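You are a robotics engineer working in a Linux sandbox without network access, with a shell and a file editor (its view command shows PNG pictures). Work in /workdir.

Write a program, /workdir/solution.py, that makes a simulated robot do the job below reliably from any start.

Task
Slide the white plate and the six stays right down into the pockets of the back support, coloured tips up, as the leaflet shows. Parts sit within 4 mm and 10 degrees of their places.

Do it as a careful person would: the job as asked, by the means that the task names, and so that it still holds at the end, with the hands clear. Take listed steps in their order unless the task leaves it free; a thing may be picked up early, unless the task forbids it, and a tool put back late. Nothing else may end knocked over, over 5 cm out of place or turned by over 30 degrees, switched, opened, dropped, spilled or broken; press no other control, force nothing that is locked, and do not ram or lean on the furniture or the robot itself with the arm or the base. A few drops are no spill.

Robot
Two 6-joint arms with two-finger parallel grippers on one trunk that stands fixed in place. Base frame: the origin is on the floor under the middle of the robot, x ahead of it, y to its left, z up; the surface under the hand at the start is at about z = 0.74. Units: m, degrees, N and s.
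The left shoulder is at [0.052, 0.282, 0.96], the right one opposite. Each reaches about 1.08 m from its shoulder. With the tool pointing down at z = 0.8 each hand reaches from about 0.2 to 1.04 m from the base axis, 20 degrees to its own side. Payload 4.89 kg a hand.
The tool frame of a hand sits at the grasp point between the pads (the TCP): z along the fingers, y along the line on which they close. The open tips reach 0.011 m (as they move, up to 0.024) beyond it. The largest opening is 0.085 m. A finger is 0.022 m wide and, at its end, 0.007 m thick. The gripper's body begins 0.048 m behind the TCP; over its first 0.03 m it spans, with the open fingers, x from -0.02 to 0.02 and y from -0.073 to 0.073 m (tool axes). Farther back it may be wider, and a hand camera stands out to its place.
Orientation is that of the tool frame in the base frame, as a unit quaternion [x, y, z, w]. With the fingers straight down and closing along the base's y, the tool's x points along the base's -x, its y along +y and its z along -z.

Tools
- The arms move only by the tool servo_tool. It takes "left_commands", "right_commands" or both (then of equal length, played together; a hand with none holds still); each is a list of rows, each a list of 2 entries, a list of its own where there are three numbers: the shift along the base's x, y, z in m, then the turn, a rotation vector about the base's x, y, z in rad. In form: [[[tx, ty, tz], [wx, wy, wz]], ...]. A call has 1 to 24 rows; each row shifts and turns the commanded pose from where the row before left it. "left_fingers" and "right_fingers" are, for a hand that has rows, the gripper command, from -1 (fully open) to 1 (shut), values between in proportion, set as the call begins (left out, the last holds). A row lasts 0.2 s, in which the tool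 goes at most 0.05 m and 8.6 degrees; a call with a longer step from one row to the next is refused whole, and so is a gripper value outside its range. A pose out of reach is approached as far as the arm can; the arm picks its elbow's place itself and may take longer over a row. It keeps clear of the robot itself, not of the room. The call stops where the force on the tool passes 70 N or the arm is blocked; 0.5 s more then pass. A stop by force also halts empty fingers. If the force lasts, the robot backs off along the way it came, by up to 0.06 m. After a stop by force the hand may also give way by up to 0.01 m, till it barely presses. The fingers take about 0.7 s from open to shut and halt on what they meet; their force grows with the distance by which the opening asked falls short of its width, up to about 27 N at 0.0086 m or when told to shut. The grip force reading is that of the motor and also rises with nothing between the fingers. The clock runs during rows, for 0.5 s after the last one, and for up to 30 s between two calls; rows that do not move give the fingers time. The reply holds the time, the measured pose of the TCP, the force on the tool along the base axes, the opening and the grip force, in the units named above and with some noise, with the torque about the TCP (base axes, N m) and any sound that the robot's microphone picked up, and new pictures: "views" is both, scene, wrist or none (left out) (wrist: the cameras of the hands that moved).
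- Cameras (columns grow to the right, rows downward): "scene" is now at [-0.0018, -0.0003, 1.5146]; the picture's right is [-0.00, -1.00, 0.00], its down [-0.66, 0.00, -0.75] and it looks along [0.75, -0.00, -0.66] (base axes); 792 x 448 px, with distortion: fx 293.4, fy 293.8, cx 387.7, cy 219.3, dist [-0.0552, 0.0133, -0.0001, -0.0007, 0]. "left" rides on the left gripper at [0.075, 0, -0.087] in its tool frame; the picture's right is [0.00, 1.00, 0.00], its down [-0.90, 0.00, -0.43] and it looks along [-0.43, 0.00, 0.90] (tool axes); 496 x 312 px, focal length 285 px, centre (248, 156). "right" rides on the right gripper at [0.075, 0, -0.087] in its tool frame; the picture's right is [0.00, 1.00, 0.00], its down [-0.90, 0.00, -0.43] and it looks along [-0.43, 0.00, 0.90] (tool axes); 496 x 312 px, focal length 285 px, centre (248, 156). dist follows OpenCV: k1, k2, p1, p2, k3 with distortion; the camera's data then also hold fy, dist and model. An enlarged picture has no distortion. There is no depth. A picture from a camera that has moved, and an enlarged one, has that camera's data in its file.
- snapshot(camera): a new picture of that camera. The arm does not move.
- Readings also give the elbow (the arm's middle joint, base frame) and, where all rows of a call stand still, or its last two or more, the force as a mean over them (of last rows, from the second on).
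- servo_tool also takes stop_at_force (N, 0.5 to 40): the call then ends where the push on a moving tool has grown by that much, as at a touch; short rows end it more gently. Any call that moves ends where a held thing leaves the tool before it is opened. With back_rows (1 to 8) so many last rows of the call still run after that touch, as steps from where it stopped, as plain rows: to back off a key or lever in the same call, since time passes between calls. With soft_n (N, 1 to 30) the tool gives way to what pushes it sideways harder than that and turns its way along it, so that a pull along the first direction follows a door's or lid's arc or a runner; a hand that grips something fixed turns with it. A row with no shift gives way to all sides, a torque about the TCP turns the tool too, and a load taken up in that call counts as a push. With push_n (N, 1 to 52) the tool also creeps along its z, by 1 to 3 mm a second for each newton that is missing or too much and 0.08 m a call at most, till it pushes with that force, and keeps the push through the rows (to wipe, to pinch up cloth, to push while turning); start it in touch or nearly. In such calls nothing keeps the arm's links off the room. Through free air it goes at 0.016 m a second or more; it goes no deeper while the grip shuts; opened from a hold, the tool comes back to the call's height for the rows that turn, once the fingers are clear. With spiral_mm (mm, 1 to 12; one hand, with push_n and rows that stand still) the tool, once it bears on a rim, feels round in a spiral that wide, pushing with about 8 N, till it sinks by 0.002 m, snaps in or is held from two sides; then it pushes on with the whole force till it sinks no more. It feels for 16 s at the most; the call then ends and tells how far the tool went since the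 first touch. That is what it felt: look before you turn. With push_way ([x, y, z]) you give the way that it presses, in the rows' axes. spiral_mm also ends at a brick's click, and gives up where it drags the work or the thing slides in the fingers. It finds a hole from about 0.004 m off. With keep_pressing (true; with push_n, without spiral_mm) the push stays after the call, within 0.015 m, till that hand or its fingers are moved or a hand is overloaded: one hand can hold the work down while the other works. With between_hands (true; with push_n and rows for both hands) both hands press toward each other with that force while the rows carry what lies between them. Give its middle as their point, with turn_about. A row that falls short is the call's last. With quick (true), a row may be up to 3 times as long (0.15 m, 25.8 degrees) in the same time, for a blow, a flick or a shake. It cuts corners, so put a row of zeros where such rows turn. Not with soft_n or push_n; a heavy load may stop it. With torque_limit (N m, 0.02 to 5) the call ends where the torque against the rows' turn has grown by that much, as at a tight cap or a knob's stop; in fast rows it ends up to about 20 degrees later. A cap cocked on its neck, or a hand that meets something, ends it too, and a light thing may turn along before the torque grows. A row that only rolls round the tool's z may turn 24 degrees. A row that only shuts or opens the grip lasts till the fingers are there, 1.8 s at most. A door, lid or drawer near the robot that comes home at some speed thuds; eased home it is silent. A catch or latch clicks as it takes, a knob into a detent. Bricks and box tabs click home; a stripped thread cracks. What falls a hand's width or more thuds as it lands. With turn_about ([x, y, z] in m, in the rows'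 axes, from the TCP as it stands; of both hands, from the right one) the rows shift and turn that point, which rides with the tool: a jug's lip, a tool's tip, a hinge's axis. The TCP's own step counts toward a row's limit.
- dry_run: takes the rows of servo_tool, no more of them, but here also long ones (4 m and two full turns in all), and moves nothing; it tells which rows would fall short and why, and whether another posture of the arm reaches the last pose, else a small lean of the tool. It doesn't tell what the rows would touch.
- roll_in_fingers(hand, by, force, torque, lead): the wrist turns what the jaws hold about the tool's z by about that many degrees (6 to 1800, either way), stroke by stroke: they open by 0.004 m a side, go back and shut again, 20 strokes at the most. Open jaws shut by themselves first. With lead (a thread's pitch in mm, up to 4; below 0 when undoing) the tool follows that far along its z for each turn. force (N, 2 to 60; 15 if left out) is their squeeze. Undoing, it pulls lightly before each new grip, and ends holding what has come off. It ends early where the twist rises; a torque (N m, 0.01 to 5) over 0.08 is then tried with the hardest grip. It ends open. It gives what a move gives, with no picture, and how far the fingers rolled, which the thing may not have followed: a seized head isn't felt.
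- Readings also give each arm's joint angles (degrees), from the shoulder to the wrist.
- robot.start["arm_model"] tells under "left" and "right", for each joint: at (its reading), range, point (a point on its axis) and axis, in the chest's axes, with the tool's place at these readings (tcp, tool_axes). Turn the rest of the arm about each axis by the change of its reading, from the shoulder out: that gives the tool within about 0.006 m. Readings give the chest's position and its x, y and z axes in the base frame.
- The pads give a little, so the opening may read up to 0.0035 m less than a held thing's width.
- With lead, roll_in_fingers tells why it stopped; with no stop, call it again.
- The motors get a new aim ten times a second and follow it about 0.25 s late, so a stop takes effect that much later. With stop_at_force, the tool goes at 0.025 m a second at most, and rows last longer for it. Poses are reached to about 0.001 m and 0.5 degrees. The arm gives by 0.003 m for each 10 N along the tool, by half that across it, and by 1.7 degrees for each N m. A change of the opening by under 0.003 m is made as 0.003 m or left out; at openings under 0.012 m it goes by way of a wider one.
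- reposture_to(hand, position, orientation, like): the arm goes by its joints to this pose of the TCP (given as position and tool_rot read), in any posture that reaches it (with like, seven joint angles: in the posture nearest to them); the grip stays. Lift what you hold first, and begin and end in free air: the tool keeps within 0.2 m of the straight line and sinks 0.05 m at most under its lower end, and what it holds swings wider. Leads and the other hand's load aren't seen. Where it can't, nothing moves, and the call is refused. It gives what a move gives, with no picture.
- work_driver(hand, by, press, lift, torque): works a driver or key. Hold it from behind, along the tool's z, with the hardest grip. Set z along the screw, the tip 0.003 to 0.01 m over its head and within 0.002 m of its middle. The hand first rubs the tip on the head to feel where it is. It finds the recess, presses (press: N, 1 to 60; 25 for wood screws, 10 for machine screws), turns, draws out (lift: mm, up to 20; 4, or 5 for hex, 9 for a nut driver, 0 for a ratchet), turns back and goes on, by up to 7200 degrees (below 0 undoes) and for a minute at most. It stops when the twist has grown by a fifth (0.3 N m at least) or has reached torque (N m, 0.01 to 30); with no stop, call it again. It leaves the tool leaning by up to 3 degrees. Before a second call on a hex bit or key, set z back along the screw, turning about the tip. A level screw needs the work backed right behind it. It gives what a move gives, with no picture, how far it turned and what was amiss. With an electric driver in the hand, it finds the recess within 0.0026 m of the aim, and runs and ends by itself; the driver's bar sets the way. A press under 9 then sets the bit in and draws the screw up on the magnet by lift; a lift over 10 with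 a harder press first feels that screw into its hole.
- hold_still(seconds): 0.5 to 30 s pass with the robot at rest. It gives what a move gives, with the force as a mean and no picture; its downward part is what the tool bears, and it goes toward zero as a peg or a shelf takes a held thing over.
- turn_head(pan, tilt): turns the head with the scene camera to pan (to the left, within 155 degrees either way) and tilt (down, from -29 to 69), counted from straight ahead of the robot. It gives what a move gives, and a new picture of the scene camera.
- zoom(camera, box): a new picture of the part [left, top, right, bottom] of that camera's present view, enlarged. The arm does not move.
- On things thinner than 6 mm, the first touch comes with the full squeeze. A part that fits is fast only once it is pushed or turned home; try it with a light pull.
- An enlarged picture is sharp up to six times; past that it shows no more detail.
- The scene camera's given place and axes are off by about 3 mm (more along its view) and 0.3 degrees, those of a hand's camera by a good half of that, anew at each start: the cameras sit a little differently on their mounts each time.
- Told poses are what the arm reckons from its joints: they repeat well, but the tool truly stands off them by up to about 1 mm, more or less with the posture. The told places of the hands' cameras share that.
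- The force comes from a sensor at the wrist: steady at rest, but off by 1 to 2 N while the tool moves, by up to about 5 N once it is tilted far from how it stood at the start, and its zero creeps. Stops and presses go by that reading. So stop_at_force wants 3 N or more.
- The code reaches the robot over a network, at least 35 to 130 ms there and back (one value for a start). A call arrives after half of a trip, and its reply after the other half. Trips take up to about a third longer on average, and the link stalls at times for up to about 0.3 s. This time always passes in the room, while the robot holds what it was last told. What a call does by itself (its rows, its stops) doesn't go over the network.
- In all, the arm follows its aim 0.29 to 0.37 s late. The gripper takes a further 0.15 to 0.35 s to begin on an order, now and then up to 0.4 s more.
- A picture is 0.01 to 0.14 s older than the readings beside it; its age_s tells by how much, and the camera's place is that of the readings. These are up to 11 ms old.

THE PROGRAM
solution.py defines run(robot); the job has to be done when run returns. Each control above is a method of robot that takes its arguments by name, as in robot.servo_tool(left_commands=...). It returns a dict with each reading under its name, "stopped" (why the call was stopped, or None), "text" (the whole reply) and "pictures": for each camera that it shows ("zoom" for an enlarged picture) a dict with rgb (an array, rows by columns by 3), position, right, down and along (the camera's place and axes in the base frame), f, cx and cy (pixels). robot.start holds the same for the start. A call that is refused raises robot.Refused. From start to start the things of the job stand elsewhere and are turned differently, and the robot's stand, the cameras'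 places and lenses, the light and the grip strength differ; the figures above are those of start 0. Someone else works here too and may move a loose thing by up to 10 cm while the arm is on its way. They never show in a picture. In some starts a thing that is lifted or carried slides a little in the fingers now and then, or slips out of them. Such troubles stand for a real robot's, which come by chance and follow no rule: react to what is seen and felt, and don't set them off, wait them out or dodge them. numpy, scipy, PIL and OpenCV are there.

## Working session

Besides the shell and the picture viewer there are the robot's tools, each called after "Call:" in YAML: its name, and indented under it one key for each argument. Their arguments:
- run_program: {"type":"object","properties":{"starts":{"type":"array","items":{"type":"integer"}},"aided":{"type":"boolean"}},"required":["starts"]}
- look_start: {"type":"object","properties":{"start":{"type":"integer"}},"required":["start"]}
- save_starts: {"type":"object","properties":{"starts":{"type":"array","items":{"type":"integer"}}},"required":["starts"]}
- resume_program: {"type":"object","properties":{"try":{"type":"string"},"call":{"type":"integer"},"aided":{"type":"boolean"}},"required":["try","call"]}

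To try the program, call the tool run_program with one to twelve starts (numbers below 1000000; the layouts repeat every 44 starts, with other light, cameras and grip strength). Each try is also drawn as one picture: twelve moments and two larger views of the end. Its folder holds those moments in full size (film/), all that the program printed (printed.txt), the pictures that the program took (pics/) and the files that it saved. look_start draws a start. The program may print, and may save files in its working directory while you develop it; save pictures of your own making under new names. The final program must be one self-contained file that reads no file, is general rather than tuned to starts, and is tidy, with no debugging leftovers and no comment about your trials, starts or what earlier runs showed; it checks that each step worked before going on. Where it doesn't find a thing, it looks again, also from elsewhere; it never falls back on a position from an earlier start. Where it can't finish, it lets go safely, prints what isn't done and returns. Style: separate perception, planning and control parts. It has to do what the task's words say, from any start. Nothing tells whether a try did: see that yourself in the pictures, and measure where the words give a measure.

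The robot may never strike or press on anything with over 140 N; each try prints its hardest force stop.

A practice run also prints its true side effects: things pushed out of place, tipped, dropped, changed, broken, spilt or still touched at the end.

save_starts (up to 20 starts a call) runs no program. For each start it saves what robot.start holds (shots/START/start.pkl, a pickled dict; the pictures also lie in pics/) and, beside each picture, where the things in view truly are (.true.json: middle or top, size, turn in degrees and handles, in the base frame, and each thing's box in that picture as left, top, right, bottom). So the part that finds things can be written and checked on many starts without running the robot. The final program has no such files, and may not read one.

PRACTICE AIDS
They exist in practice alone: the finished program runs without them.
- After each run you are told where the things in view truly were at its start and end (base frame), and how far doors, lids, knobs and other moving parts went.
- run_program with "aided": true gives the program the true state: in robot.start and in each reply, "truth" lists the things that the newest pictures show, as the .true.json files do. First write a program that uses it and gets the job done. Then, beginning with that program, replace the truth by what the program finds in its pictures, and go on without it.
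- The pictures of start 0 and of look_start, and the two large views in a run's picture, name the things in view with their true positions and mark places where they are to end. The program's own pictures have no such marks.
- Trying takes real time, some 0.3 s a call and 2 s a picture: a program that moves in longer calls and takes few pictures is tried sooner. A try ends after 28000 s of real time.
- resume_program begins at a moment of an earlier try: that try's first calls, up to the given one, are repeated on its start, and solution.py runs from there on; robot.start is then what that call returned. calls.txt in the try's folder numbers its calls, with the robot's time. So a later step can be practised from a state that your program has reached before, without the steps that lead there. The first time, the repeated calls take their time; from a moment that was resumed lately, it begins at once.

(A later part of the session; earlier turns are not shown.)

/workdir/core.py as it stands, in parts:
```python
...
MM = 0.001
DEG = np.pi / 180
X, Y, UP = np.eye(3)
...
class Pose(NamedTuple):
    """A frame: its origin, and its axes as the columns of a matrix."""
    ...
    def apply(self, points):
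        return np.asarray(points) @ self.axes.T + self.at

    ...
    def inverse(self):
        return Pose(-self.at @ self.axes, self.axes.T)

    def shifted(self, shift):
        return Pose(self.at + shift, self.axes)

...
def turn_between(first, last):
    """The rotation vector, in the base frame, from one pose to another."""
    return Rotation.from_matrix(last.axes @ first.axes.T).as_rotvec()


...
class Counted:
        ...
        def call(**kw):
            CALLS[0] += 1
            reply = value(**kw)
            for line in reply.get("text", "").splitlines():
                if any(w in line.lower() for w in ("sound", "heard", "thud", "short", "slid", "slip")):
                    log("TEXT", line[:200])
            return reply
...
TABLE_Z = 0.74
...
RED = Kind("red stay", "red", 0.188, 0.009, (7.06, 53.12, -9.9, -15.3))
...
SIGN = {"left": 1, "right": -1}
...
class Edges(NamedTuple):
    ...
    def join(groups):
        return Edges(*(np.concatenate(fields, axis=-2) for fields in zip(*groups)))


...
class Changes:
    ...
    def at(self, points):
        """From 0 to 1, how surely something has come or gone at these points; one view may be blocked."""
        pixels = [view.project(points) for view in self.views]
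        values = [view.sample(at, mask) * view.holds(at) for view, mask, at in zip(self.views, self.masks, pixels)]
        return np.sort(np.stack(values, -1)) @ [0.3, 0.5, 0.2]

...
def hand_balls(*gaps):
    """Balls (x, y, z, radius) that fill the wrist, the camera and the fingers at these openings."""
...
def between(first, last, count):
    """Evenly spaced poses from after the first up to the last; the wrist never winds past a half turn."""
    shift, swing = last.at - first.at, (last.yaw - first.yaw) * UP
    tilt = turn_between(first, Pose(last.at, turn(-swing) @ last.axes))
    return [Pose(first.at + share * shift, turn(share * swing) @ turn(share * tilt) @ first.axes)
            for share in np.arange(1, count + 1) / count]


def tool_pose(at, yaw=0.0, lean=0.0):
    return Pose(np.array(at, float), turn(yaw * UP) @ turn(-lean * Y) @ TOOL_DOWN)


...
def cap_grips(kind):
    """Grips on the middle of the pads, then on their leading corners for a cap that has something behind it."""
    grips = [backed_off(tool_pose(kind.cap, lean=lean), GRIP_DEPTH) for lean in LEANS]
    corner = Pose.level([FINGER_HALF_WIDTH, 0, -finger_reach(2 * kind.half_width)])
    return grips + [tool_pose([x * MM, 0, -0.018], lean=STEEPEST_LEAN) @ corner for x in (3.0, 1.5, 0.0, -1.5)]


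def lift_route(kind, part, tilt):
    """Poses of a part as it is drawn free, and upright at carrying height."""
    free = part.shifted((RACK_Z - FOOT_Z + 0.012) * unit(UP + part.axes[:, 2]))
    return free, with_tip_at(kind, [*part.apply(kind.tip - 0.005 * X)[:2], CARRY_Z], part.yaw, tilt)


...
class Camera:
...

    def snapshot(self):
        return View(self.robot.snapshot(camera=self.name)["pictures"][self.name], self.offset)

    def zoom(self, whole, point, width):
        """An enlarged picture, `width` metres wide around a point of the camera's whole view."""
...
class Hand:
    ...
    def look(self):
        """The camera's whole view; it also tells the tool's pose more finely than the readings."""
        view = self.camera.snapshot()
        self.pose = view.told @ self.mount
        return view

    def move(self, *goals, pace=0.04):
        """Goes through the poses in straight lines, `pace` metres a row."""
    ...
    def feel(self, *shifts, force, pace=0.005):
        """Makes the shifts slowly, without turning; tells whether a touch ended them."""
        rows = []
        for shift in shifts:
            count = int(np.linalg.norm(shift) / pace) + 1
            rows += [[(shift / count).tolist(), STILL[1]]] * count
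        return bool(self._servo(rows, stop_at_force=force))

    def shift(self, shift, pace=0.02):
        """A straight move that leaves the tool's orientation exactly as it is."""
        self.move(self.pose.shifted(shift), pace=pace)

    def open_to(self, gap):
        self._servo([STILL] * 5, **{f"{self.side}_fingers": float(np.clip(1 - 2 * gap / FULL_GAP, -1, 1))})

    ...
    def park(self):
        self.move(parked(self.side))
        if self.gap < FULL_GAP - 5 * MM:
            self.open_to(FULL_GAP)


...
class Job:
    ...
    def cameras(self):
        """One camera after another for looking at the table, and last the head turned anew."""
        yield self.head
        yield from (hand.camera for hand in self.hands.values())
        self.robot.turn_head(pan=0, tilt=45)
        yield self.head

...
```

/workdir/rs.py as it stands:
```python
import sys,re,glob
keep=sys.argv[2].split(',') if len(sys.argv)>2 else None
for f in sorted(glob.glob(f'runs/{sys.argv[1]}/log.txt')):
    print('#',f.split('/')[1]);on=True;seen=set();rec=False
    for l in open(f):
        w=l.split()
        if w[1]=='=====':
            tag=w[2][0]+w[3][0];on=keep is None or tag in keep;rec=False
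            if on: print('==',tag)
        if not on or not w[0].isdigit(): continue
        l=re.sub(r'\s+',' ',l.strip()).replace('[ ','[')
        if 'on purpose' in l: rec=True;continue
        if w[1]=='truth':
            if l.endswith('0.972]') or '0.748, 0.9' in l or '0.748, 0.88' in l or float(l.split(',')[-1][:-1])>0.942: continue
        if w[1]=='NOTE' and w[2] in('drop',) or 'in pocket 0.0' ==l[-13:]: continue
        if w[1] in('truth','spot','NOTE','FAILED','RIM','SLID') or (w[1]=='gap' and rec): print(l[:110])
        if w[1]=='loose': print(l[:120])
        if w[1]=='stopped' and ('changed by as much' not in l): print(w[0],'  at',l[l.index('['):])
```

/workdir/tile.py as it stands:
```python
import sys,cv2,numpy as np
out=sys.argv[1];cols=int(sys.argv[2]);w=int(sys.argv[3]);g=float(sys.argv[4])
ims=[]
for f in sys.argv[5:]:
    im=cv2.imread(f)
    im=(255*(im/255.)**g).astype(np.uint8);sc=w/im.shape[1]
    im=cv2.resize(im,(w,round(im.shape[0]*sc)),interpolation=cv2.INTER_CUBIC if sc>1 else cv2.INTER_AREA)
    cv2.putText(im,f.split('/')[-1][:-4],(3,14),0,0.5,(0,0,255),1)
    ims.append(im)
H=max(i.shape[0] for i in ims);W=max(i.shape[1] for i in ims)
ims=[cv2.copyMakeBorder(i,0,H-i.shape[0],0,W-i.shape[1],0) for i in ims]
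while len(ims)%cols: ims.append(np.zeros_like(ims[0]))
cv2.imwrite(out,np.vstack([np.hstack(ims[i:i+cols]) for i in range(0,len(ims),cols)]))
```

```bash
cd /workdir && awk '$1>=219 && $1<=249' runs/018_start0/log.txt | cut -c1-60,170-240 | grep -v "mouth"; python rs.py 018_start5 rr,rg; python rs.py 018_start4 wp | head -20; grep -h -B5 "NOTE take\|gap" runs/018_start5/log.txt | grep -A1 "grip error" | grep -v "^--" | paste - - | cut -c1-100
```

```text
219 loose [0.55  0.361 0.547] [0.762 0.305 0.939] [-0.083 -0
219 NOTE take [0.762 0.305 0.939] [-2.76 -0.   -0.39] 0.044 
223 upright [0.764 0.303 0.935] [  3.77  -3.52 -18.75] 1.0 T
226 upright [0.765 0.303 0.934] [  3.3   -3.63 -18.2 ] 0.961
229 upright [0.765 0.303 0.935] [  3.33  -3.52 -18.28] 1.0 T
229 grip error [-1.488  0.201  0.813]
230 gap 18.0 [ 0.6  0.9 -0.5]
236 held [ 0.002 -0.358 -0.855] [ 0.112 -0.226 -0.213] -0.13
240 held [ 0.003  0.381 -0.923] [-0.163 -0.238 -0.088] -0.24
240 tip [ 1.59  0.38 14.85] [-0.026 -0.309  0.051]
244 held [ 0.003  0.039 -0.681] [ 0.021 -0.302 -0.035] -0.19
244 tip [-1.03 -0.11  5.17] [-0.114  0.063 -0.392]
246 stopped stopped in row 9 (left hand): the force on the tgot [0.667 0.053 1.085] [-2.4  1.  -6. ] 0.018
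247 stopped stopped in row 5 (left hand): the force on the tgot [0.666 0.053 1.08 ] [-1.8  0.1 -6.2] 0.018
248 stopped stopped in row 5 (left hand): the force on the tgot [0.666 0.054 1.079] [ 0.2 -0.1 -0.7] 0.018
249 stopped stopped in row 4 (left hand): the force on the tgot [0.665 0.054 1.074] [-1.8  0.9 -4. ] 0.018
249 FAILED it jams in its pocket
# 018_start5
== rr
219 truth [0.546, -0.282, 0.743] -77.0 89 [0.738, 0.748]
224 spot 0.6179 [0.54 -0.28 0.748] [-0.973 -0.231 0. ] 209
233 loose [0.687 0.484 0.688] [0.455 -0.304 0.743] [-0.974 -0.227 -0. ] [-0.224 0.961 0.163] [1 1 1]
233 NOTE relay [21.62 3.56 -10. ] [0. 0. -1.] 0.018 0.038 0.03
237 gap 18.1 [-0.1 0.1 0. ]
252 loose [0.703 0.494 0.702] [0.488 -0.143 0.745] [0.353 -0.936 -0. ] [0.865 0.327 -0.382] [1 1 1]
252 NOTE take [0.488 -0.143 0.744] [-16.78 0. -0.63] 0.044 2.0
263 gap 18.1 [2.1 8.2 0.8]
265   at [0.479 -0.123 0.879] [1.1 5.4 -0.5] 0.0
265 FAILED the right arm stopped: stopped in row 4 (right hand): the held thing left the tool; the commanded p
270 truth [0.459, -0.072, 0.743] 20.0 89 [0.738, 0.748]
275 spot 0.9604 [0.455 -0.07 0.748] [-0.349 0.937 -0. ] 577
284 loose [0.482 0.694 0.694] [0.493 -0.161 0.745] [0.356 -0.934 -0.003] [0.863 0.33 -0.383] [1 1 1]
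284 NOTE take [0.493 -0.161 0.744] [-16.78 0. -0.63] 0.044 2.0
295 gap 18.1 [2.4 8. 0.8]
297   at [0.464 -0.089 0.97 ] [0.2 2.6 -0.8] 0.0
297 FAILED the right arm stopped: stopped in row 8 (right hand): the held thing left the tool; the commanded p
302 truth [0.453, -0.056, 0.743] 20.0 89 [0.738, 0.748]
307 spot 0.961 [0.449 -0.054 0.747] [0.351 -0.936 -0. ] 576
316 loose [0.677 0.468 0.674] [0.486 -0.145 0.744] [0.352 -0.936 -0. ] [-0.881 -0.331 0.339] [1 1 1]
316 NOTE take [0.486 -0.145 0.744] [-16.78 0. -0.63] 0.044 2.0
327 gap 18.1 [3.1 8.7 1.6]
== rg
614 truth [0.577, -0.289, 0.743] -47.0 89 [0.738, 0.748]
614 truth [0.706, 0.072, 0.863] -136.0 0 [0.795, 0.93]
619 spot 0.6237 [0.571 -0.288 0.747] [0.753 0.659 -0. ] 172
628 loose [0.505 0.689 0.69 ] [0.529 -0.336 0.745] [-0.732 -0.681 0.003] [0.632 -0.681 -0.369] [1 1 1]
628 NOTE relay [-18.51 -7.36 -10. ] [-0.002 -0.002 -1. ] 0.018 0.038 0.03
632 gap 18.1 [0.1 0.2 0.1]
647 loose [0.681 0.499 0.68 ] [0.488 -0.141 0.745] [0.35 -0.937 0.001] [0.861 0.322 -0.394] [1 1 1]
647 NOTE take [0.488 -0.141 0.744] [-16.78 0. -0.63] 0.044 2.0
658 gap 18.1 [3.4 8.6 1.3]
660   at [0.483 -0.13 0.872] [1. 5.5 -0.8] 0.0
660 FAILED the right arm stopped: stopped in row 4 (right hand): the held thing left the tool; the commanded p
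665 truth [0.472, -0.099, 0.743] 24.0 89 [0.738, 0.748]
665 truth [0.706, 0.072, 0.863] -136.0 0 [0.795, 0.93]
670 spot 0.9608 [0.468 -0.099 0.747] [-0.393 0.919 -0.003] 449
679 loose [0.482 0.654 0.655] [0.5 -0.162 0.745] [0.408 -0.913 0.001] [-0.845 -0.377 0.38 ] [1 1 1]
679 NOTE take [0.5 -0.162 0.744] [-16.78 0. -0.63] 0.044 2.0
690 gap 18.1 [3.5 8.8 2. ]
692   at [0.489 -0.139 0.895] [0.9 4.7 -0.5] 0.0
692 FAILED the right arm stopped: stopped in row 5 (right hand): the held thing left the tool; the commanded p
697 truth [0.45, -0.12, 0.743] 12.0 89 [0.738, 0.748]
697 truth [0.706, 0.072, 0.863] -136.0 0 [0.795, 0.93]
702 spot 0.8952 [0.445 -0.116 0.748] [0.231 -0.973 0.007] 368
711 loose [0.686 0.498 0.688] [0.465 -0.187 0.744] [0.22 -0.976 -0.002] [0.909 0.205 -0.363] [1 1 1]
711 NOTE relay [-19.49 -7.58 -10. ] [-0. 0.002 -1. ] 0.018 0.038 0.03
715 gap 18.1 [0.1 0.5 0.2]
717   at [0.482 -0.131 0.785] [0.8 0.6 0.1] 0.0
717 FAILED the right arm stopped: stopped in row 5 (right hand): the held thing left the tool; the commanded p
721 FAILED STEP the right green stay could not be put in
# 018_start4
== wp
35 truth [0.686, 0.396, 0.743] -47.0 89 [0.738, 0.748]
40 spot 0.6999 [0.644 0.385 0.821] [0.665 0.361 -0.654] 3613
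49 loose [0.251 0.224 0.565] [0.757 0.465 0.746] [0.734 0.679 -0.02 ] [0.674 -0.731 -0.103] [1 1 1]
49 NOTE relay [18.69 0. -10. ] [-0.084 0.062 -0.994] 0.05 0.07 0.28
53 gap 50.4 [0.3 0. 0.7]
70 loose [0.658 0.596 0.654] [0.529 0.143 0.745] [0.336 0.942 0.003] [-0.938 0.335 0.085] [1 1 1]
70 NOTE relay [-19.69 0. -10. ] [-0.079 0.032 -0.996] 0.05 0.07 0.03
74 gap 50.4 [0.2 0. 0.3]
89 loose [0.652 0.591 0.647] [0.53 0.141 0.745] [0.333 0.943 0.004] [-0.94 0.331 0.085] [1 1 1]
89 NOTE relay [-19.69 0. -10. ] [-0.079 0.032 -0.996] 0.05 0.07 0.03
93 gap 50.4 [0.8 -0.1 0.5]
108 loose [0.66 0.6 0.658] [0.529 0.141 0.746] [0.323 0.946 0.006] [-0.942 0.321 0.098] [1 1 1]
108 FAILED the hand cannot get at it
110 truth [0.499, 0.045, 0.743] -19.0 89 [0.738, 0.748]
115 spot 0.8721 [0.496 0.038 0.759] [0.34 0.941 -0. ] 2294
124 loose [0.657 0.589 0.657] [0.529 0.141 0.744] [0.326 0.945 0. ] [-0.943 0.325 0.077] [1 1 1]
124 NOTE relay [-19.69 0. -10. ] [-0.073 0.026 -0.997] 0.05 0.07 0.03
128 gap 50.4 [0.5 0.1 0.5]
28 grip error [ 1.333 -0.162 -0.033]	29 gap 50.0 [-0.2 -1.  -0.2]
79 grip error [-0.646 -0.927  0.753]	80 gap 50.0 [ 3.6  0.  -4.1]
120 grip error [-0.703 -0.421 -0.214]	121 gap 18.1 [-1.7  0.1  0.2]
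171 grip error [ 0.147  0.328 -0.264]	172 gap 18.1 [ 4.4 -0.8 -3.4]
212 grip error [0.677 0.342 0.23 ]	213 gap 18.1 [-0.1 -1.2  0.8]
262 grip error [-0.151 -0.325  0.645]	263 gap 18.1 [2.1 8.2 0.8]
294 grip error [-0.55   0.227  0.008]	295 gap 18.1 [2.4 8.  0.8]
326 grip error [-0.89   0.095 -0.302]	327 gap 18.1 [3.1 8.7 1.6]
368 grip error [-0.819 -0.683 -0.209]	369 gap 18.1 [-0.9  0.4  1.2]
398 grip error [-0.441  0.043 -0.386]	399 gap 18.1 [-1.7 -0.3  0.6]
439 grip error [-0.815 -0.021 -0.075]	440 gap 18.1 [-0.2 -0.9  1. ]
494 grip error [-0.387  0.335  0.421]	495 gap 18.1 [2.9 8.2 1.6]
534 grip error [-0.906 -0.445  0.226]	535 gap 18.1 [-1.3  0.6  0.1]
564 grip error [-1.466 -0.241 -0.004]	565 gap 18.1 [-1.9 -0.7 -0.5]
607 grip error [-1.1   -0.437  0.033]	608 gap 18.1 [-0.2 -0.8  0.5]
657 grip error [-0.02   0.535  0.591]	658 gap 18.1 [3.4 8.6 1.3]
689 grip error [-0.713  0.068  0.877]	690 gap 18.1 [3.5 8.8 2. ]
```

```bash
cd /workdir && grep -c SLID runs/018_*/log.txt; grep SLID runs/018_start5/log.txt; grep calibrated runs/018_*/log.txt | cut -c1-90; cat > pick.py <<'E'
import sys,re,glob
# picture files of the given call numbers: pick.py run call...
run=sys.argv[1]
calls=[l.split() for l in open(f'runs/{run}/calls.txt')]
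shots=[int(c[0]) for c in calls if c[-1] in('snapshot','zoom','turn_head')]
pics=[f for f in sorted(glob.glob(f'runs/{run}/pics/*.png'),key=lambda f:int(f.split('/')[-1].split('_')[0])) if '/000_' not in f]
print(' '.join(pics[shots.index(int(c))] for c in sys.argv[2:]))
E
python tile.py v/a.png 3 496 1 $(python pick.py 018_start5 261 262 689) $(python pick.py 018_start0 157 158 282)
```

```text
runs/018_start0/log.txt:1
runs/018_start1/log.txt:1
runs/018_start4/log.txt:0
runs/018_start5/log.txt:1
86 SLID [-0.01 -1.   -2.83] [ 0.635 -0.145  1.023]
runs/018_start0/log.txt:8 calibrated left 1.153 [ 0.661 -0.002  0.951] 0.1444 [ 0.66  -0.0
runs/018_start0/log.txt:12 calibrated right 0.0734 [0.661 0.001 0.951] 0.0399 [ 0.66  -0.0
runs/018_start1/log.txt:8 calibrated left 2.9924 [0.66  0.049 0.951] 0.1186 [0.661 0.05  0
runs/018_start1/log.txt:12 calibrated right -1.9964 [0.659 0.049 0.951] 0.0063 [0.661 0.05
runs/018_start4/log.txt:8 calibrated left -3.9814 [ 0.706 -0.     0.951] -0.0265 [0.704 0.
runs/018_start4/log.txt:12 calibrated right 0.2779 [ 0.711 -0.001  0.951] -0.2153 [0.704 0
runs/018_start5/log.txt:8 calibrated left -1.3684 [ 0.658 -0.05   0.951] -0.1505 [ 0.652 -
runs/018_start5/log.txt:12 calibrated right -1.1829 [ 0.66  -0.051  0.951] 0.3058 [ 0.652 
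```

View /workdir/v/a.png

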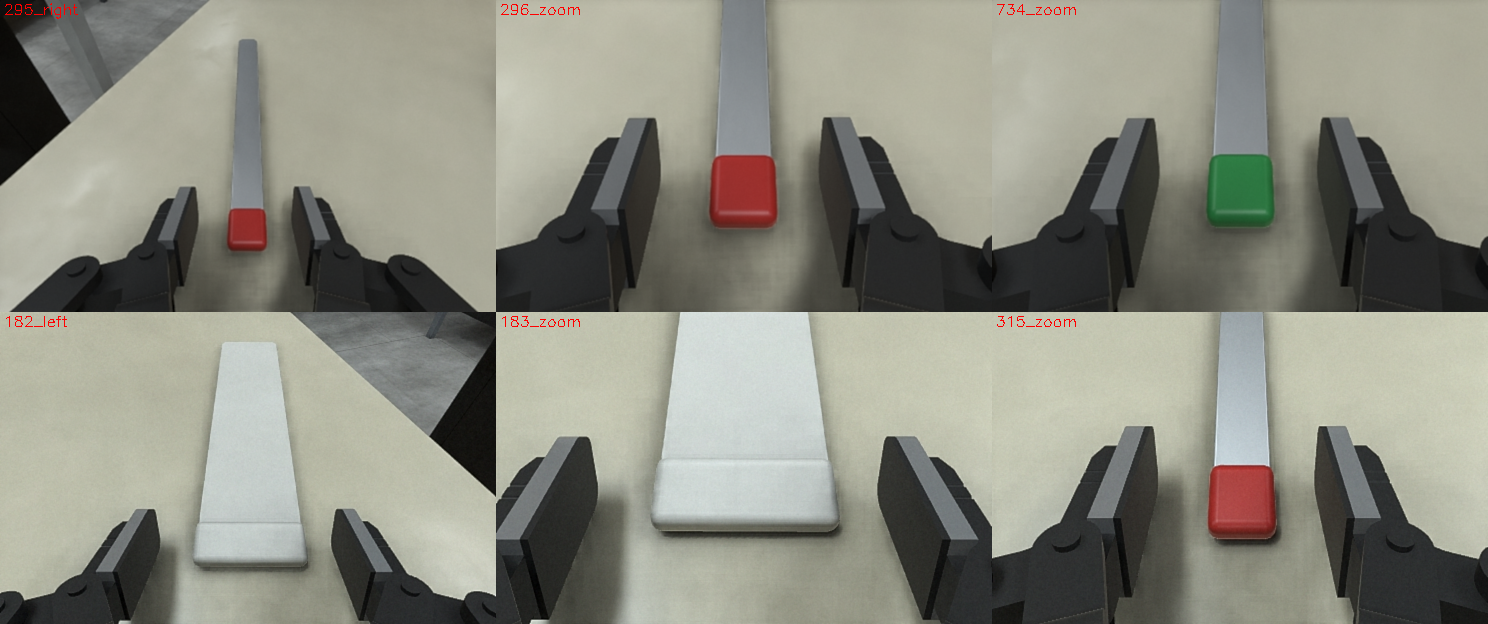

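```bash
cd /workdir && cat > dev_touch.py <<'E'


def run(robot):
    job = Job(robot)
    for hand in job.hands.values():
        hand.park()
    for side, hand in job.hands.items():
        out = []
        for lean, gap in ((0, 0.0), (0, 0.018), (0, 0.038), (0, 0.05), (0, 0.07), (-66, 0.018), (-66, 0.044), (-66, 0.076)):
            hand.open_to(gap)
            tool = tool_pose([0.485, SIGN[side] * 0.14, 0.8], SIGN[side] * 70 * DEG, lean * DEG)
            low = tool.apply(hand_balls(gap)[5:, :3])[:, 2].min()
            goal = tool.shifted((TABLE_Z - low) * UP)
            hand.move(goal.shifted(0.05 * UP), goal.shifted(0.006 * UP))
            f0 = hand.force
            t = hand.feel(-0.012 * UP, force=3, pace=0.003)
            hand.look()
            out.append(f"{lean}/{gap*1000:.0f}: {(hand.pose.at[2]-goal.at[2])/MM:.1f} F{(hand.force-f0)[2]:.1f}")
            hand.shift(0.05 * UP)
        print(side, " | ".join(out))
        hand.shift(0.25 * UP)
        hand.park()
E
cat core.py dev_touch.py > solution.py
```

```text
(no output)
```

Call:
run_program:
  starts: [5,1]
  aided: true

```text
start 5: the program ran to its end; ended at 141 s after 88 calls; force stops 0; side effects: none; picture: runs/019_start5/film.png
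truly, at the start (base frame, m): lumbar plate middle [0.931, 0.292, 0.849], turned -58.0 degrees; red tipped stay middle [0.842, 0.238, 0.842], turned -58.0 degrees; red tipped stay middle [0.769, -0.317, 0.842], turned -81.0 degrees; yellow tipped stay middle [0.798, 0.211, 0.829], turned -58.0 degrees; yellow tipped stay middle [0.718, -0.326, 0.829], turned -81.0 degrees; green tipped stay middle [0.667, -0.334, 0.815], turned -81.0 degrees; green tipped stay middle [0.887, 0.266, 0.815], turned -58.0 degrees; short stay holder middle [0.72, -0.325, 0.762], turned -81.0 degrees
truly, at the end (base frame, m): lumbar plate middle [0.931, 0.292, 0.849], turned -58.0 degrees; red tipped stay middle [0.842, 0.238, 0.842], turned -58.0 degrees; red tipped stay middle [0.769, -0.317, 0.842], turned -81.0 degrees; yellow tipped stay middle [0.798, 0.211, 0.829], turned -58.0 degrees; yellow tipped stay middle [0.718, -0.326, 0.829], turned -81.0 degrees; green tipped stay middle [0.667, -0.334, 0.815], turned -81.0 degrees; green tipped stay middle [0.887, 0.266, 0.815], turned -58.0 degrees
left 0/0: 0.6 F-0.2 | 0/18: 0.5 F-0.3 | 0/38: 0.7 F0.8 | 0/50: 0.6 F1.2 | 0/70: 0.6 F-0.2 | -66/18: -0.4 F0.8 | -66/44: -0.5 F1.6 | -66/76: -0.2 F2.0
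right 0/0: -0.4 F-0.2 | 0/18: -0.3 F0.3 | 0/38: -0.1 F0.5 | 0/50: -0.4 F0.0 | 0/70: -0.1 F0.3 | -66/18: 0.8 F0.3 | -66/44: 0.7 F0.5 | -66/76: 0.6 F0.6

start 1: the program ran to its end; ended at 146 s after 88 calls; force stops 0; side effects: none; picture: runs/019_start1/film.png
truly, at the start (base frame, m): lumbar plate middle [0.882, 0.288, 0.849], turned -94.0 degrees; red tipped stay middle [0.779, 0.295, 0.842], turned -94.0 degrees; red tipped stay middle [0.798, -0.271, 0.842], turned -127.0 degrees; yellow tipped stay middle [0.727, 0.298, 0.829], turned -94.0 degrees; yellow tipped stay middle [0.757, -0.24, 0.829], turned -127.0 degrees; green tipped stay middle [0.716, -0.209, 0.815], turned -127.0 degrees; green tipped stay middle [0.832, 0.291, 0.815], turned -94.0 degrees
truly, at the end (base frame, m): lumbar plate middle [0.882, 0.288, 0.849], turned -94.0 degrees; red tipped stay middle [0.779, 0.295, 0.842], turned -94.0 degrees; red tipped stay middle [0.798, -0.271, 0.842], turned -127.0 degrees; yellow tipped stay middle [0.727, 0.298, 0.829], turned -94.0 degrees; yellow tipped stay middle [0.757, -0.24, 0.829], turned -127.0 degrees; green tipped stay middle [0.716, -0.209, 0.815], turned -127.0 degrees; green tipped stay middle [0.832, 0.291, 0.815], turned -94.0 degrees
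left 0/0: 0.3 F0.2 | 0/18: 0.4 F0.8 | 0/38: 0.4 F0.3 | 0/50: 0.3 F0.5 | 0/70: 0.1 F0.6 | -66/18: 1.1 F0.5 | -66/44: 0.9 F0.4 | -66/76: 1.2 F1.2
right 0/0: -0.3 F0.9 | 0/18: -0.1 F0.8 | 0/38: -0.1 F1.0 | 0/50: 0.0 F1.5 | 0/70: -0.1 F0.1 | -66/18: 0.2 F1.2 | -66/44: 0.2 F0.6 | -66/76: 0.1 F1.1
```

```bash
cd /workdir && cat > dev_x.py <<'E'


def run(robot):
    st = robot.start
    pose = Pose(np.array(st["right_position"]), Rotation.from_quat(st["right_tool_rot"]).as_matrix())
    grip = cap_grips(RED)[3]
    part = pose @ grip.inverse()
    free, high = lift_route(RED, part, 2 * DEG)
    poses = [pose, *between(pose, free @ grip, 2), *between(free @ grip, high @ grip, 14)]
    robot.zoom(camera="right", box=[148, 150, 348, 276])
    for a, b in list(zip(poses, poses[1:]))[:8]:
        r = robot.servo_tool(right_commands=[[(b.at - a.at).tolist(), turn_between(a, b).tolist()]])
        robot.zoom(camera="right", box=[148, 150, 348, 276])
        print(r["stopped"], r["right_finger_gap"], r["right_finger_force"], r["right_force"], r["right_torque"], [(t["centre"], t["tilt"]) for t in robot.snapshot(camera="right")["truth"] if "red" in t["name"]])
E
cat core.py dev_x.py > solution.py
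```

```text
(no output)
```

Call:
resume_program:
  try: "018_start5"
  call: 263
  aided: true

```text
start 5: the program ran to its end; ended at 390 s after 25 calls; force stops 0; side effects: none; picture: runs/020_start5/film.png
truly, at the start (base frame, m): lumbar plate middle [0.931, 0.292, 0.849], turned -58.0 degrees; red tipped stay middle [0.842, 0.238, 0.842], turned -58.0 degrees; red tipped stay middle [0.769, -0.317, 0.842], turned -81.0 degrees; yellow tipped stay middle [0.798, 0.211, 0.829], turned -58.0 degrees; yellow tipped stay middle [0.718, -0.326, 0.829], turned -81.0 degrees; green tipped stay middle [0.667, -0.334, 0.815], turned -81.0 degrees; green tipped stay middle [0.887, 0.266, 0.815], turned -58.0 degrees; short stay holder middle [0.72, -0.325, 0.762], turned -81.0 degrees
truly, at the end (base frame, m): lumbar plate middle [0.66, -0.05, 0.871], turned 91.0 degrees; red tipped stay middle [0.666, 0.003, 0.868], turned 74.0 degrees; red tipped stay middle [0.46, -0.074, 0.743], turned 20.0 degrees; yellow tipped stay middle [0.797, 0.21, 0.829], turned -58.0 degrees; yellow tipped stay middle [0.718, -0.326, 0.829], turned -81.0 degrees; green tipped stay middle [0.667, -0.334, 0.815], turned -81.0 degrees; green tipped stay middle [0.891, 0.268, 0.815], turned -58.0 degrees; short stay holder middle [0.72, -0.325, 0.762], turned -81.0 degrees
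None 0.0181 37.4 [2.0, 8.9, -0.8] [-0.4, -0.05, 0.59] [([0.666, 0.003, 0.868], 0), ([0.459, -0.07, 0.761], 89)]
None 0.0181 38.0 [1.9, 8.3, -1.3] [-0.31, -0.05, 0.56] [([0.666, 0.003, 0.868], 0), ([0.465, -0.086, 0.778], 89)]
stopped in row 1 (right hand): the held thing left the tool; the commanded pose is now the measured one 0.0 29.2 [1.6, 7.7, -0.5] [-0.44, -0.05, 0.45] [([0.666, 0.003, 0.868], 0), ([0.46, -0.074, 0.743], 89)]
None 0.0 29.3 [1.2, 6.9, -0.8] [-0.48, -0.03, 0.35] [([0.666, 0.003, 0.868], 0), ([0.46, -0.074, 0.743], 89)]
None 0.0 28.6 [1.0, 5.7, -1.2] [-0.43, 0.01, 0.25] [([0.666, 0.003, 0.868], 0), ([0.46, -0.074, 0.743], 89)]
None 0.0 29.0 [0.6, 4.8, -0.3] [-0.45, -0.05, 0.15] [([0.666, 0.003, 0.868], 0), ([0.46, -0.074, 0.743], 89)]
None 0.0 29.0 [0.2, 4.0, -1.1] [-0.36, -0.06, 0.07] [([0.666, 0.003, 0.868], 0), ([0.46, -0.074, 0.743], 89)]
None 0.0 29.1 [0.3, 3.3, -0.6] [-0.35, -0.04, 0.06] [([0.666, 0.003, 0.868], 0), ([0.46, -0.074, 0.743], 89)]
```

```bash
cd /workdir && python tile.py v/a.png 2 496 1 $(ls runs/020_start5/pics/*zoom.png | tail -9 | head -4); grep -n "gap\|TEXT" runs/018_start5/log.txt | sed -n 5,12p | cut -c1-120
```

```text
51:121 gap 18.1 [-1.7  0.1  0.2]
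52:124 TEXT heard: thud, thud
63:144 gap 18.1 [ 0.1 -1.2 -0.7]
70:172 gap 18.1 [ 4.4 -0.8 -3.4]
89:213 gap 18.1 [-0.1 -1.2  0.8]
90:217 TEXT heard: thud
101:237 gap 18.1 [-0.1  0.1  0. ]
108:263 gap 18.1 [2.1 8.2 0.8]
```

View /workdir/v/a.png

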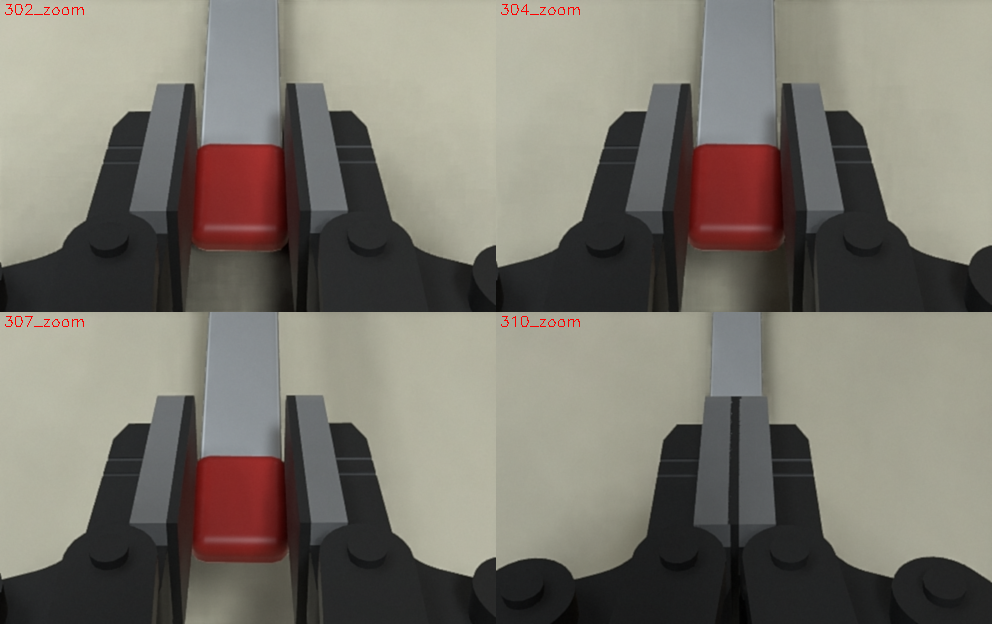

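```bash
cd /workdir && for f in runs/01[1-7]_*/log.txt; do n=$(grep -c "SLID" $f); [ $n -gt 0 ] && echo $f $(grep SLID $f | awk '{printf "%s ", $0}' | sed 's/SLID//g' | cut -c1-260); done; ls -d runs/*start5; python rs.py 018_start5 | grep -v "spot\|loose\|truth" | cut -c1-70 | tr '\n' ';'
```

```text
runs/015_start11/log.txt 33 [-0. -1.48 -5.19] [ 0.28 0.32 -1.53] 144 [ 0. -1.58 -2.42] [-0.173 -0.427 -0.007] 181 [ 0.02 1. -4.69] [-0.1 0.291 -0.001] 217 [ 0.016 -1.271 -1.325] [-0.007 -0.063 -0.128]
runs/015_start14/log.txt 33 [-0.005 0.16 1.489] [-0.039 0.046 -0.314]
runs/015_start7/log.txt 33 [ 0. 1.7 -9.43] [-0.237 0.026 0.162] 252 [ 0.012 -0.866 -1.248] [-0.237 0.751 -0.228]
runs/017_start13/log.txt 117 [ 0.02 -1.81 -2.14] [-0.302 0.193 0.127]
runs/017_start17/log.txt 35 [0.005 1.429 1.206] [-0.36 0.04 -1.71] 76 [ 0.02 1.99 -3.19] [-0.138 -0.349 0.045] 198 [ 0. 0.22 -3.22] [ 0.22 0.028 -0.114] 243 [ 0. -0.11 -1.68] [ 0.134 -0.284 0.118]
runs/012_start5
runs/014_start5
runs/016_start5
runs/018_start5
runs/019_start5
runs/020_start5
# 018_start5;== wp;48 NOTE relay [-19.69 0. -10. ] [-0.034 -0.067 -0.997] 0.05 0.07 0.28;52 gap 50.0 [0.3 -0.8 -0.2];69 NOTE take [0.481 0.138 0.744] [-15.47 0. -3.57] 0.076 2.0;80 gap 50.0 [3.6 0. -4.1];86 SLID [-0.01 -1. -2.83] [0.635 -0.145 1.023];== lr;140 NOTE relay [19.82 6.67 -10. ] [-0. -0. -1.] 0.018 0.038 0.28;144 gap 18.1 [0.1 -1.2 -0.7];161 NOTE take [0.481 0.14 0.744] [-16.78 0. -0.63] 0.044 2.0;172 gap 18.1 [4.4 -0.8 -3.4];== rr;233 NOTE relay [21.62 3.56 -10. ] [0. 0. -1.] 0.018 0.038 0.03;237 gap 18.1 [-0.1 0.1 0. ];252 NOTE take [0.488 -0.143 0.744] [-16.78 0. -0.63] 0.044 2.0;263 gap 18.1 [2.1 8.2 0.8];265   at [0.479 -0.123 0.879] [1.1 5.4 -0.5] 0.0;265 FAILED the right arm stopped: stopped in row 4 (right hand): the h;284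 NOTE take [0.493 -0.161 0.744] [-16.78 0. -0.63] 0.044 2.0;295 gap 18.1 [2.4 8. 0.8];297   at [0.464 -0.089 0.97 ] [0.2 2.6 -0.8] 0.0;297 FAILED the right arm stopped: stopped in row 8 (right hand): the h;316 NOTE take [0.486 -0.145 0.744] [-16.78 0. -0.63] 0.044 2.0;327 gap 18.1 [3.1 8.7 1.6];== ly;388 NOTE take [0.8 0.223 0.911] [-2.76 -0. -0.39] 0.044 2.0;399 gap 18.1 [-1.7 -0.3 0.6];== ry;463 NOTE relay [19.75 -6.87 -10. ] [-0.001 0.001 -1. ] 0.018 0.038 0.0;468 gap 18.1 [-0.2 -0.4 0.5];484 NOTE take [0.489 -0.143 0.744] [-16.78 0. -0.63] 0.044 2.0;495 gap 18.1 [2.9 8.2 1.6];== lg;554 NOTE take [0.891 0.27 0.885] [-2.76 -0. -0.39] 0.044 2.0;565 gap 18.1 [-1.9 -0.7 -0.5];== rg;628 NOTE relay [-18.51 -7.36 -10. ] [-0.002 -0.002 -1. ] 0.018 0.038 0;632 gap 18.1 [0.1 0.2 0.1];647 NOTE take [0.488 -0.141 0.744] [-16.78 0. -0.63] 0.044 2.0;658 gap 18.1 [3.4 8.6 1.3];660   at [0.483 -0.13 0.872] [1. 5.5 -0.8] 0.0;660 FAILED the right arm stopped: stopped in row 4 (right hand): the h;679 NOTE take [0.5 -0.162 0.744] [-16.78 0. -0.63] 0.044 2.0;690 gap 18.1 [3.5 8.8 2. ];692   at [0.489 -0.139 0.895] [0.9 4.7 -0.5] 0.0;692 FAILED the right arm stopped: stopped in row 5 (right hand): the h;711 NOTE relay [-19.49 -7.58 -10. ] [-0. 0.002 -1. ] 0.018 0.038 0.03;715 gap 18.1 [0.1 0.5 0.2];717   at [0.482 -0.131 0.785] [0.8 0.6 0.1] 0.0;717 FAILED the right arm stopped: stopped in row 5 (right hand): the h;721 FAILED STEP the right green stay could not be put in;
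```

```bash
cd /workdir && ls && cat build.sh mkdrop.sh && wc -l src/* && cat src/p0_head.py src/dbg.py src/p0b_model.py
```

```text
build.sh
core.py
cstats.py
dev_drop.py
dev_touch.py
dev_x.py
devlib.py
geomfit.py
good_v1.py
kin_dev.py
mkdrop.sh
models_dev.py
mont.py
motion_dev.py
partfit.py
pick.py
pics
replay.py
rs.py
runs
shots
solution.py
src
start0
summ.py
t_diff.py
t_find.py
t_foc.py
t_held.py
t_kin.py
t_loose.py
t_plan.py
t_sup.py
t_up.py
tile.py
v
#!/bin/sh
cd /workdir
cat src/p0_head.py src/dbg.py src/p0b_model.py src/p1_core.py src/p2_*.py src/p3_plan.py src/p4_control.py src/p5_job.py > solution.py
cp solution.py core.py
python -c "import core"
#!/bin/sh
cd /workdir; ./build.sh; (cat core.py; echo "SEED, LOW, HIGH = $1, $2, $3"; cat dev_drop.py) > solution.py
   28 src/dbg.py
   63 src/p0_head.py
   89 src/p0b_model.py
  173 src/p1_core.py
  245 src/p2_find.py
  147 src/p2_lost.py
  272 src/p3_plan.py
  109 src/p4_control.py
  334 src/p5_job.py
 1460 total
"""Slides the plate and the six stays into the pockets of the back support."""
from dataclasses import dataclass
from itertools import product
from operator import itemgetter
from typing import NamedTuple

import cv2
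import numpy as np
from scipy.ndimage import gaussian_filter1d
from scipy.spatial.transform import Rotation

MM = 0.001
DEG = np.pi / 180
X, Y, UP = np.eye(3)
RANDOM = np.random.default_rng(0)


def unit(vectors):
    return vectors / np.maximum(np.linalg.norm(vectors, axis=-1, keepdims=True), 1e-12)


def turn(vector):
    return Rotation.from_rotvec(vector).as_matrix()


class Pose(NamedTuple):
    """A frame: its origin, and its axes as the columns of a matrix."""
    at: np.ndarray
    axes: np.ndarray

    @staticmethod
    def level(at, yaw=0.0):
        return Pose(np.array(at, float), turn(yaw * UP))

    @property
    def yaw(self):
        return np.arctan2(-self.axes[0, 1], self.axes[1, 1])

    def apply(self, points):
        return np.asarray(points) @ self.axes.T + self.at

    def __matmul__(self, other):
        return Pose(self.apply(other.at), self.axes @ other.axes)

    def inverse(self):
        return Pose(-self.at @ self.axes, self.axes.T)

    def shifted(self, shift):
        return Pose(self.at + shift, self.axes)

    def nudged(self, changes):
        """Shifted along and turned about its own axes."""
        return self @ Pose(np.array(changes[:3], float), turn(changes[3:6]))


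ORIGIN = Pose.level([0, 0, 0])


def turn_between(first, last):
    """The rotation vector, in the base frame, from one pose to another."""
    return Rotation.from_matrix(last.axes @ first.axes.T).as_rotvec()


np.set_printoptions(precision=3, suppress=True, linewidth=200)
CALLS = [0]


def log(*words):
    with open("log.txt", "a") as f:
        print(CALLS[0], *[round(float(w), 4) if isinstance(w, (float, np.floating)) else np.round(w, 2) if isinstance(w, np.ndarray) and np.abs(w).max() > 1.5 else w for w in words], file=f)


class Counted:
    def __init__(self, robot):
        self._robot = robot

    def __getattr__(self, name):
        value = getattr(self._robot, name)
        if name in ("start", "Refused"):
            return value

        def call(**kw):
            CALLS[0] += 1
            reply = value(**kw)
            for line in reply.get("text", "").splitlines():
                if any(w in line.lower() for w in ("sound", "heard", "thud", "short", "slid", "slip")):
                    log("TEXT", line[:200])
            return reply
        return call


# ======================================================================================
# The things of the job
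#
# A part's frame sits on the top of its cap, a pocket's in the middle of its mouth, the
# support's in its middle pocket. In each, z runs up the length and y across the width.
# ======================================================================================

TABLE_Z = 0.74
TABLE_MIDDLE = np.array([0.78, 0.04, TABLE_Z + 0.1])    # where to begin looking
MOUTH_Z = TABLE_Z + 0.211       # the middle pocket's mouth
RACK_Z = TABLE_Z + 0.045
FOOT_Z = TABLE_Z + 0.008        # the lower end of a part that stands in its rack
RACK_HALF_WIDTH = 0.04
SLOT_LEAN = 2 * DEG             # a part rests against one side of its slot
CAP_HEIGHT = 0.02
CAP_HALF_THICKNESS = 0.004
BLADE_HALF_THICKNESS = 0.002
SEATED_HEIGHT = 0.021           # from the mouth to the top of a part that is right down


@dataclass(frozen=True)
class Kind:
    name: str
    colour: str
    length: float
    half_width: float           # of the cap; the blade is a millimetre less
    mouth: tuple                # x, y, z (mm) and yaw (degrees) of its left pocket on the support

    @property
    def tip(self):
        return -self.length * UP

    @property
    def cap(self):
        return -CAP_HEIGHT / 2 * UP

    @property
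    def half_size(self):
        return np.array([CAP_HALF_THICKNESS, self.half_width, self.length / 2])


PLATE = Kind("white plate", "white", 0.202, 0.025, (0, 0, 0, 0))
RED = Kind("red stay", "red", 0.188, 0.009, (7.06, 53.12, -9.9, -15.3))
YELLOW = Kind("yellow stay", "yellow", 0.162, 0.009, (21.58, 89.42, -25.8, -28.4))
GREEN = Kind("green stay", "green", 0.135, 0.009, (45.83, 121.97, -41.6, -45.65))

SIGN = {"left": 1, "right": -1}
RACK_HALF_LENGTH = {"left": 0.112, "right": 0.086}
SLOTS = {"left": {YELLOW: -0.078, RED: -0.026, GREEN: 0.026, PLATE: 0.078},
         "right": {GREEN: -0.052, YELLOW: 0.0, RED: 0.052}}


def is_upright(part):
    return abs(part.axes[2, 2]) > np.cos(40 * DEG)


class Step(NamedTuple):
    """One part: it comes from this side's rack and goes into this side's pocket."""
    kind: Kind
    side: str

    def __str__(self):
        return self.kind.name if self.kind is PLATE else f"{self.side} {self.kind.name}"

    @property
    def earlier(self):
        return STEPS[:STEPS.index(self)]

    @property
    def later(self):
        return STEPS[STEPS.index(self) + 1:]

    def mouth(self, support):
        x, y, z, yaw = self.kind.mouth
        sign = SIGN[self.side]
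        return support @ Pose.level(np.array([x, sign * y, z]) * MM, sign * yaw * DEG)

    def seated(self, support):
        return self.mouth(support).shifted(SEATED_HEIGHT * UP)

    def in_rack(self, rack):
        foot = Pose(np.array([SLOTS[self.side][self.kind], 0, FOOT_Z - RACK_Z]), turn(-SLOT_LEAN * Y))
        return rack @ foot @ Pose.level(-self.kind.tip)


# The leaflet's order: the plate, then the pairs of stays from the middle outward.
STEPS = [Step(PLATE, "left")] + [Step(kind, side) for kind in (RED, YELLOW, GREEN) for side in SIGN]
```

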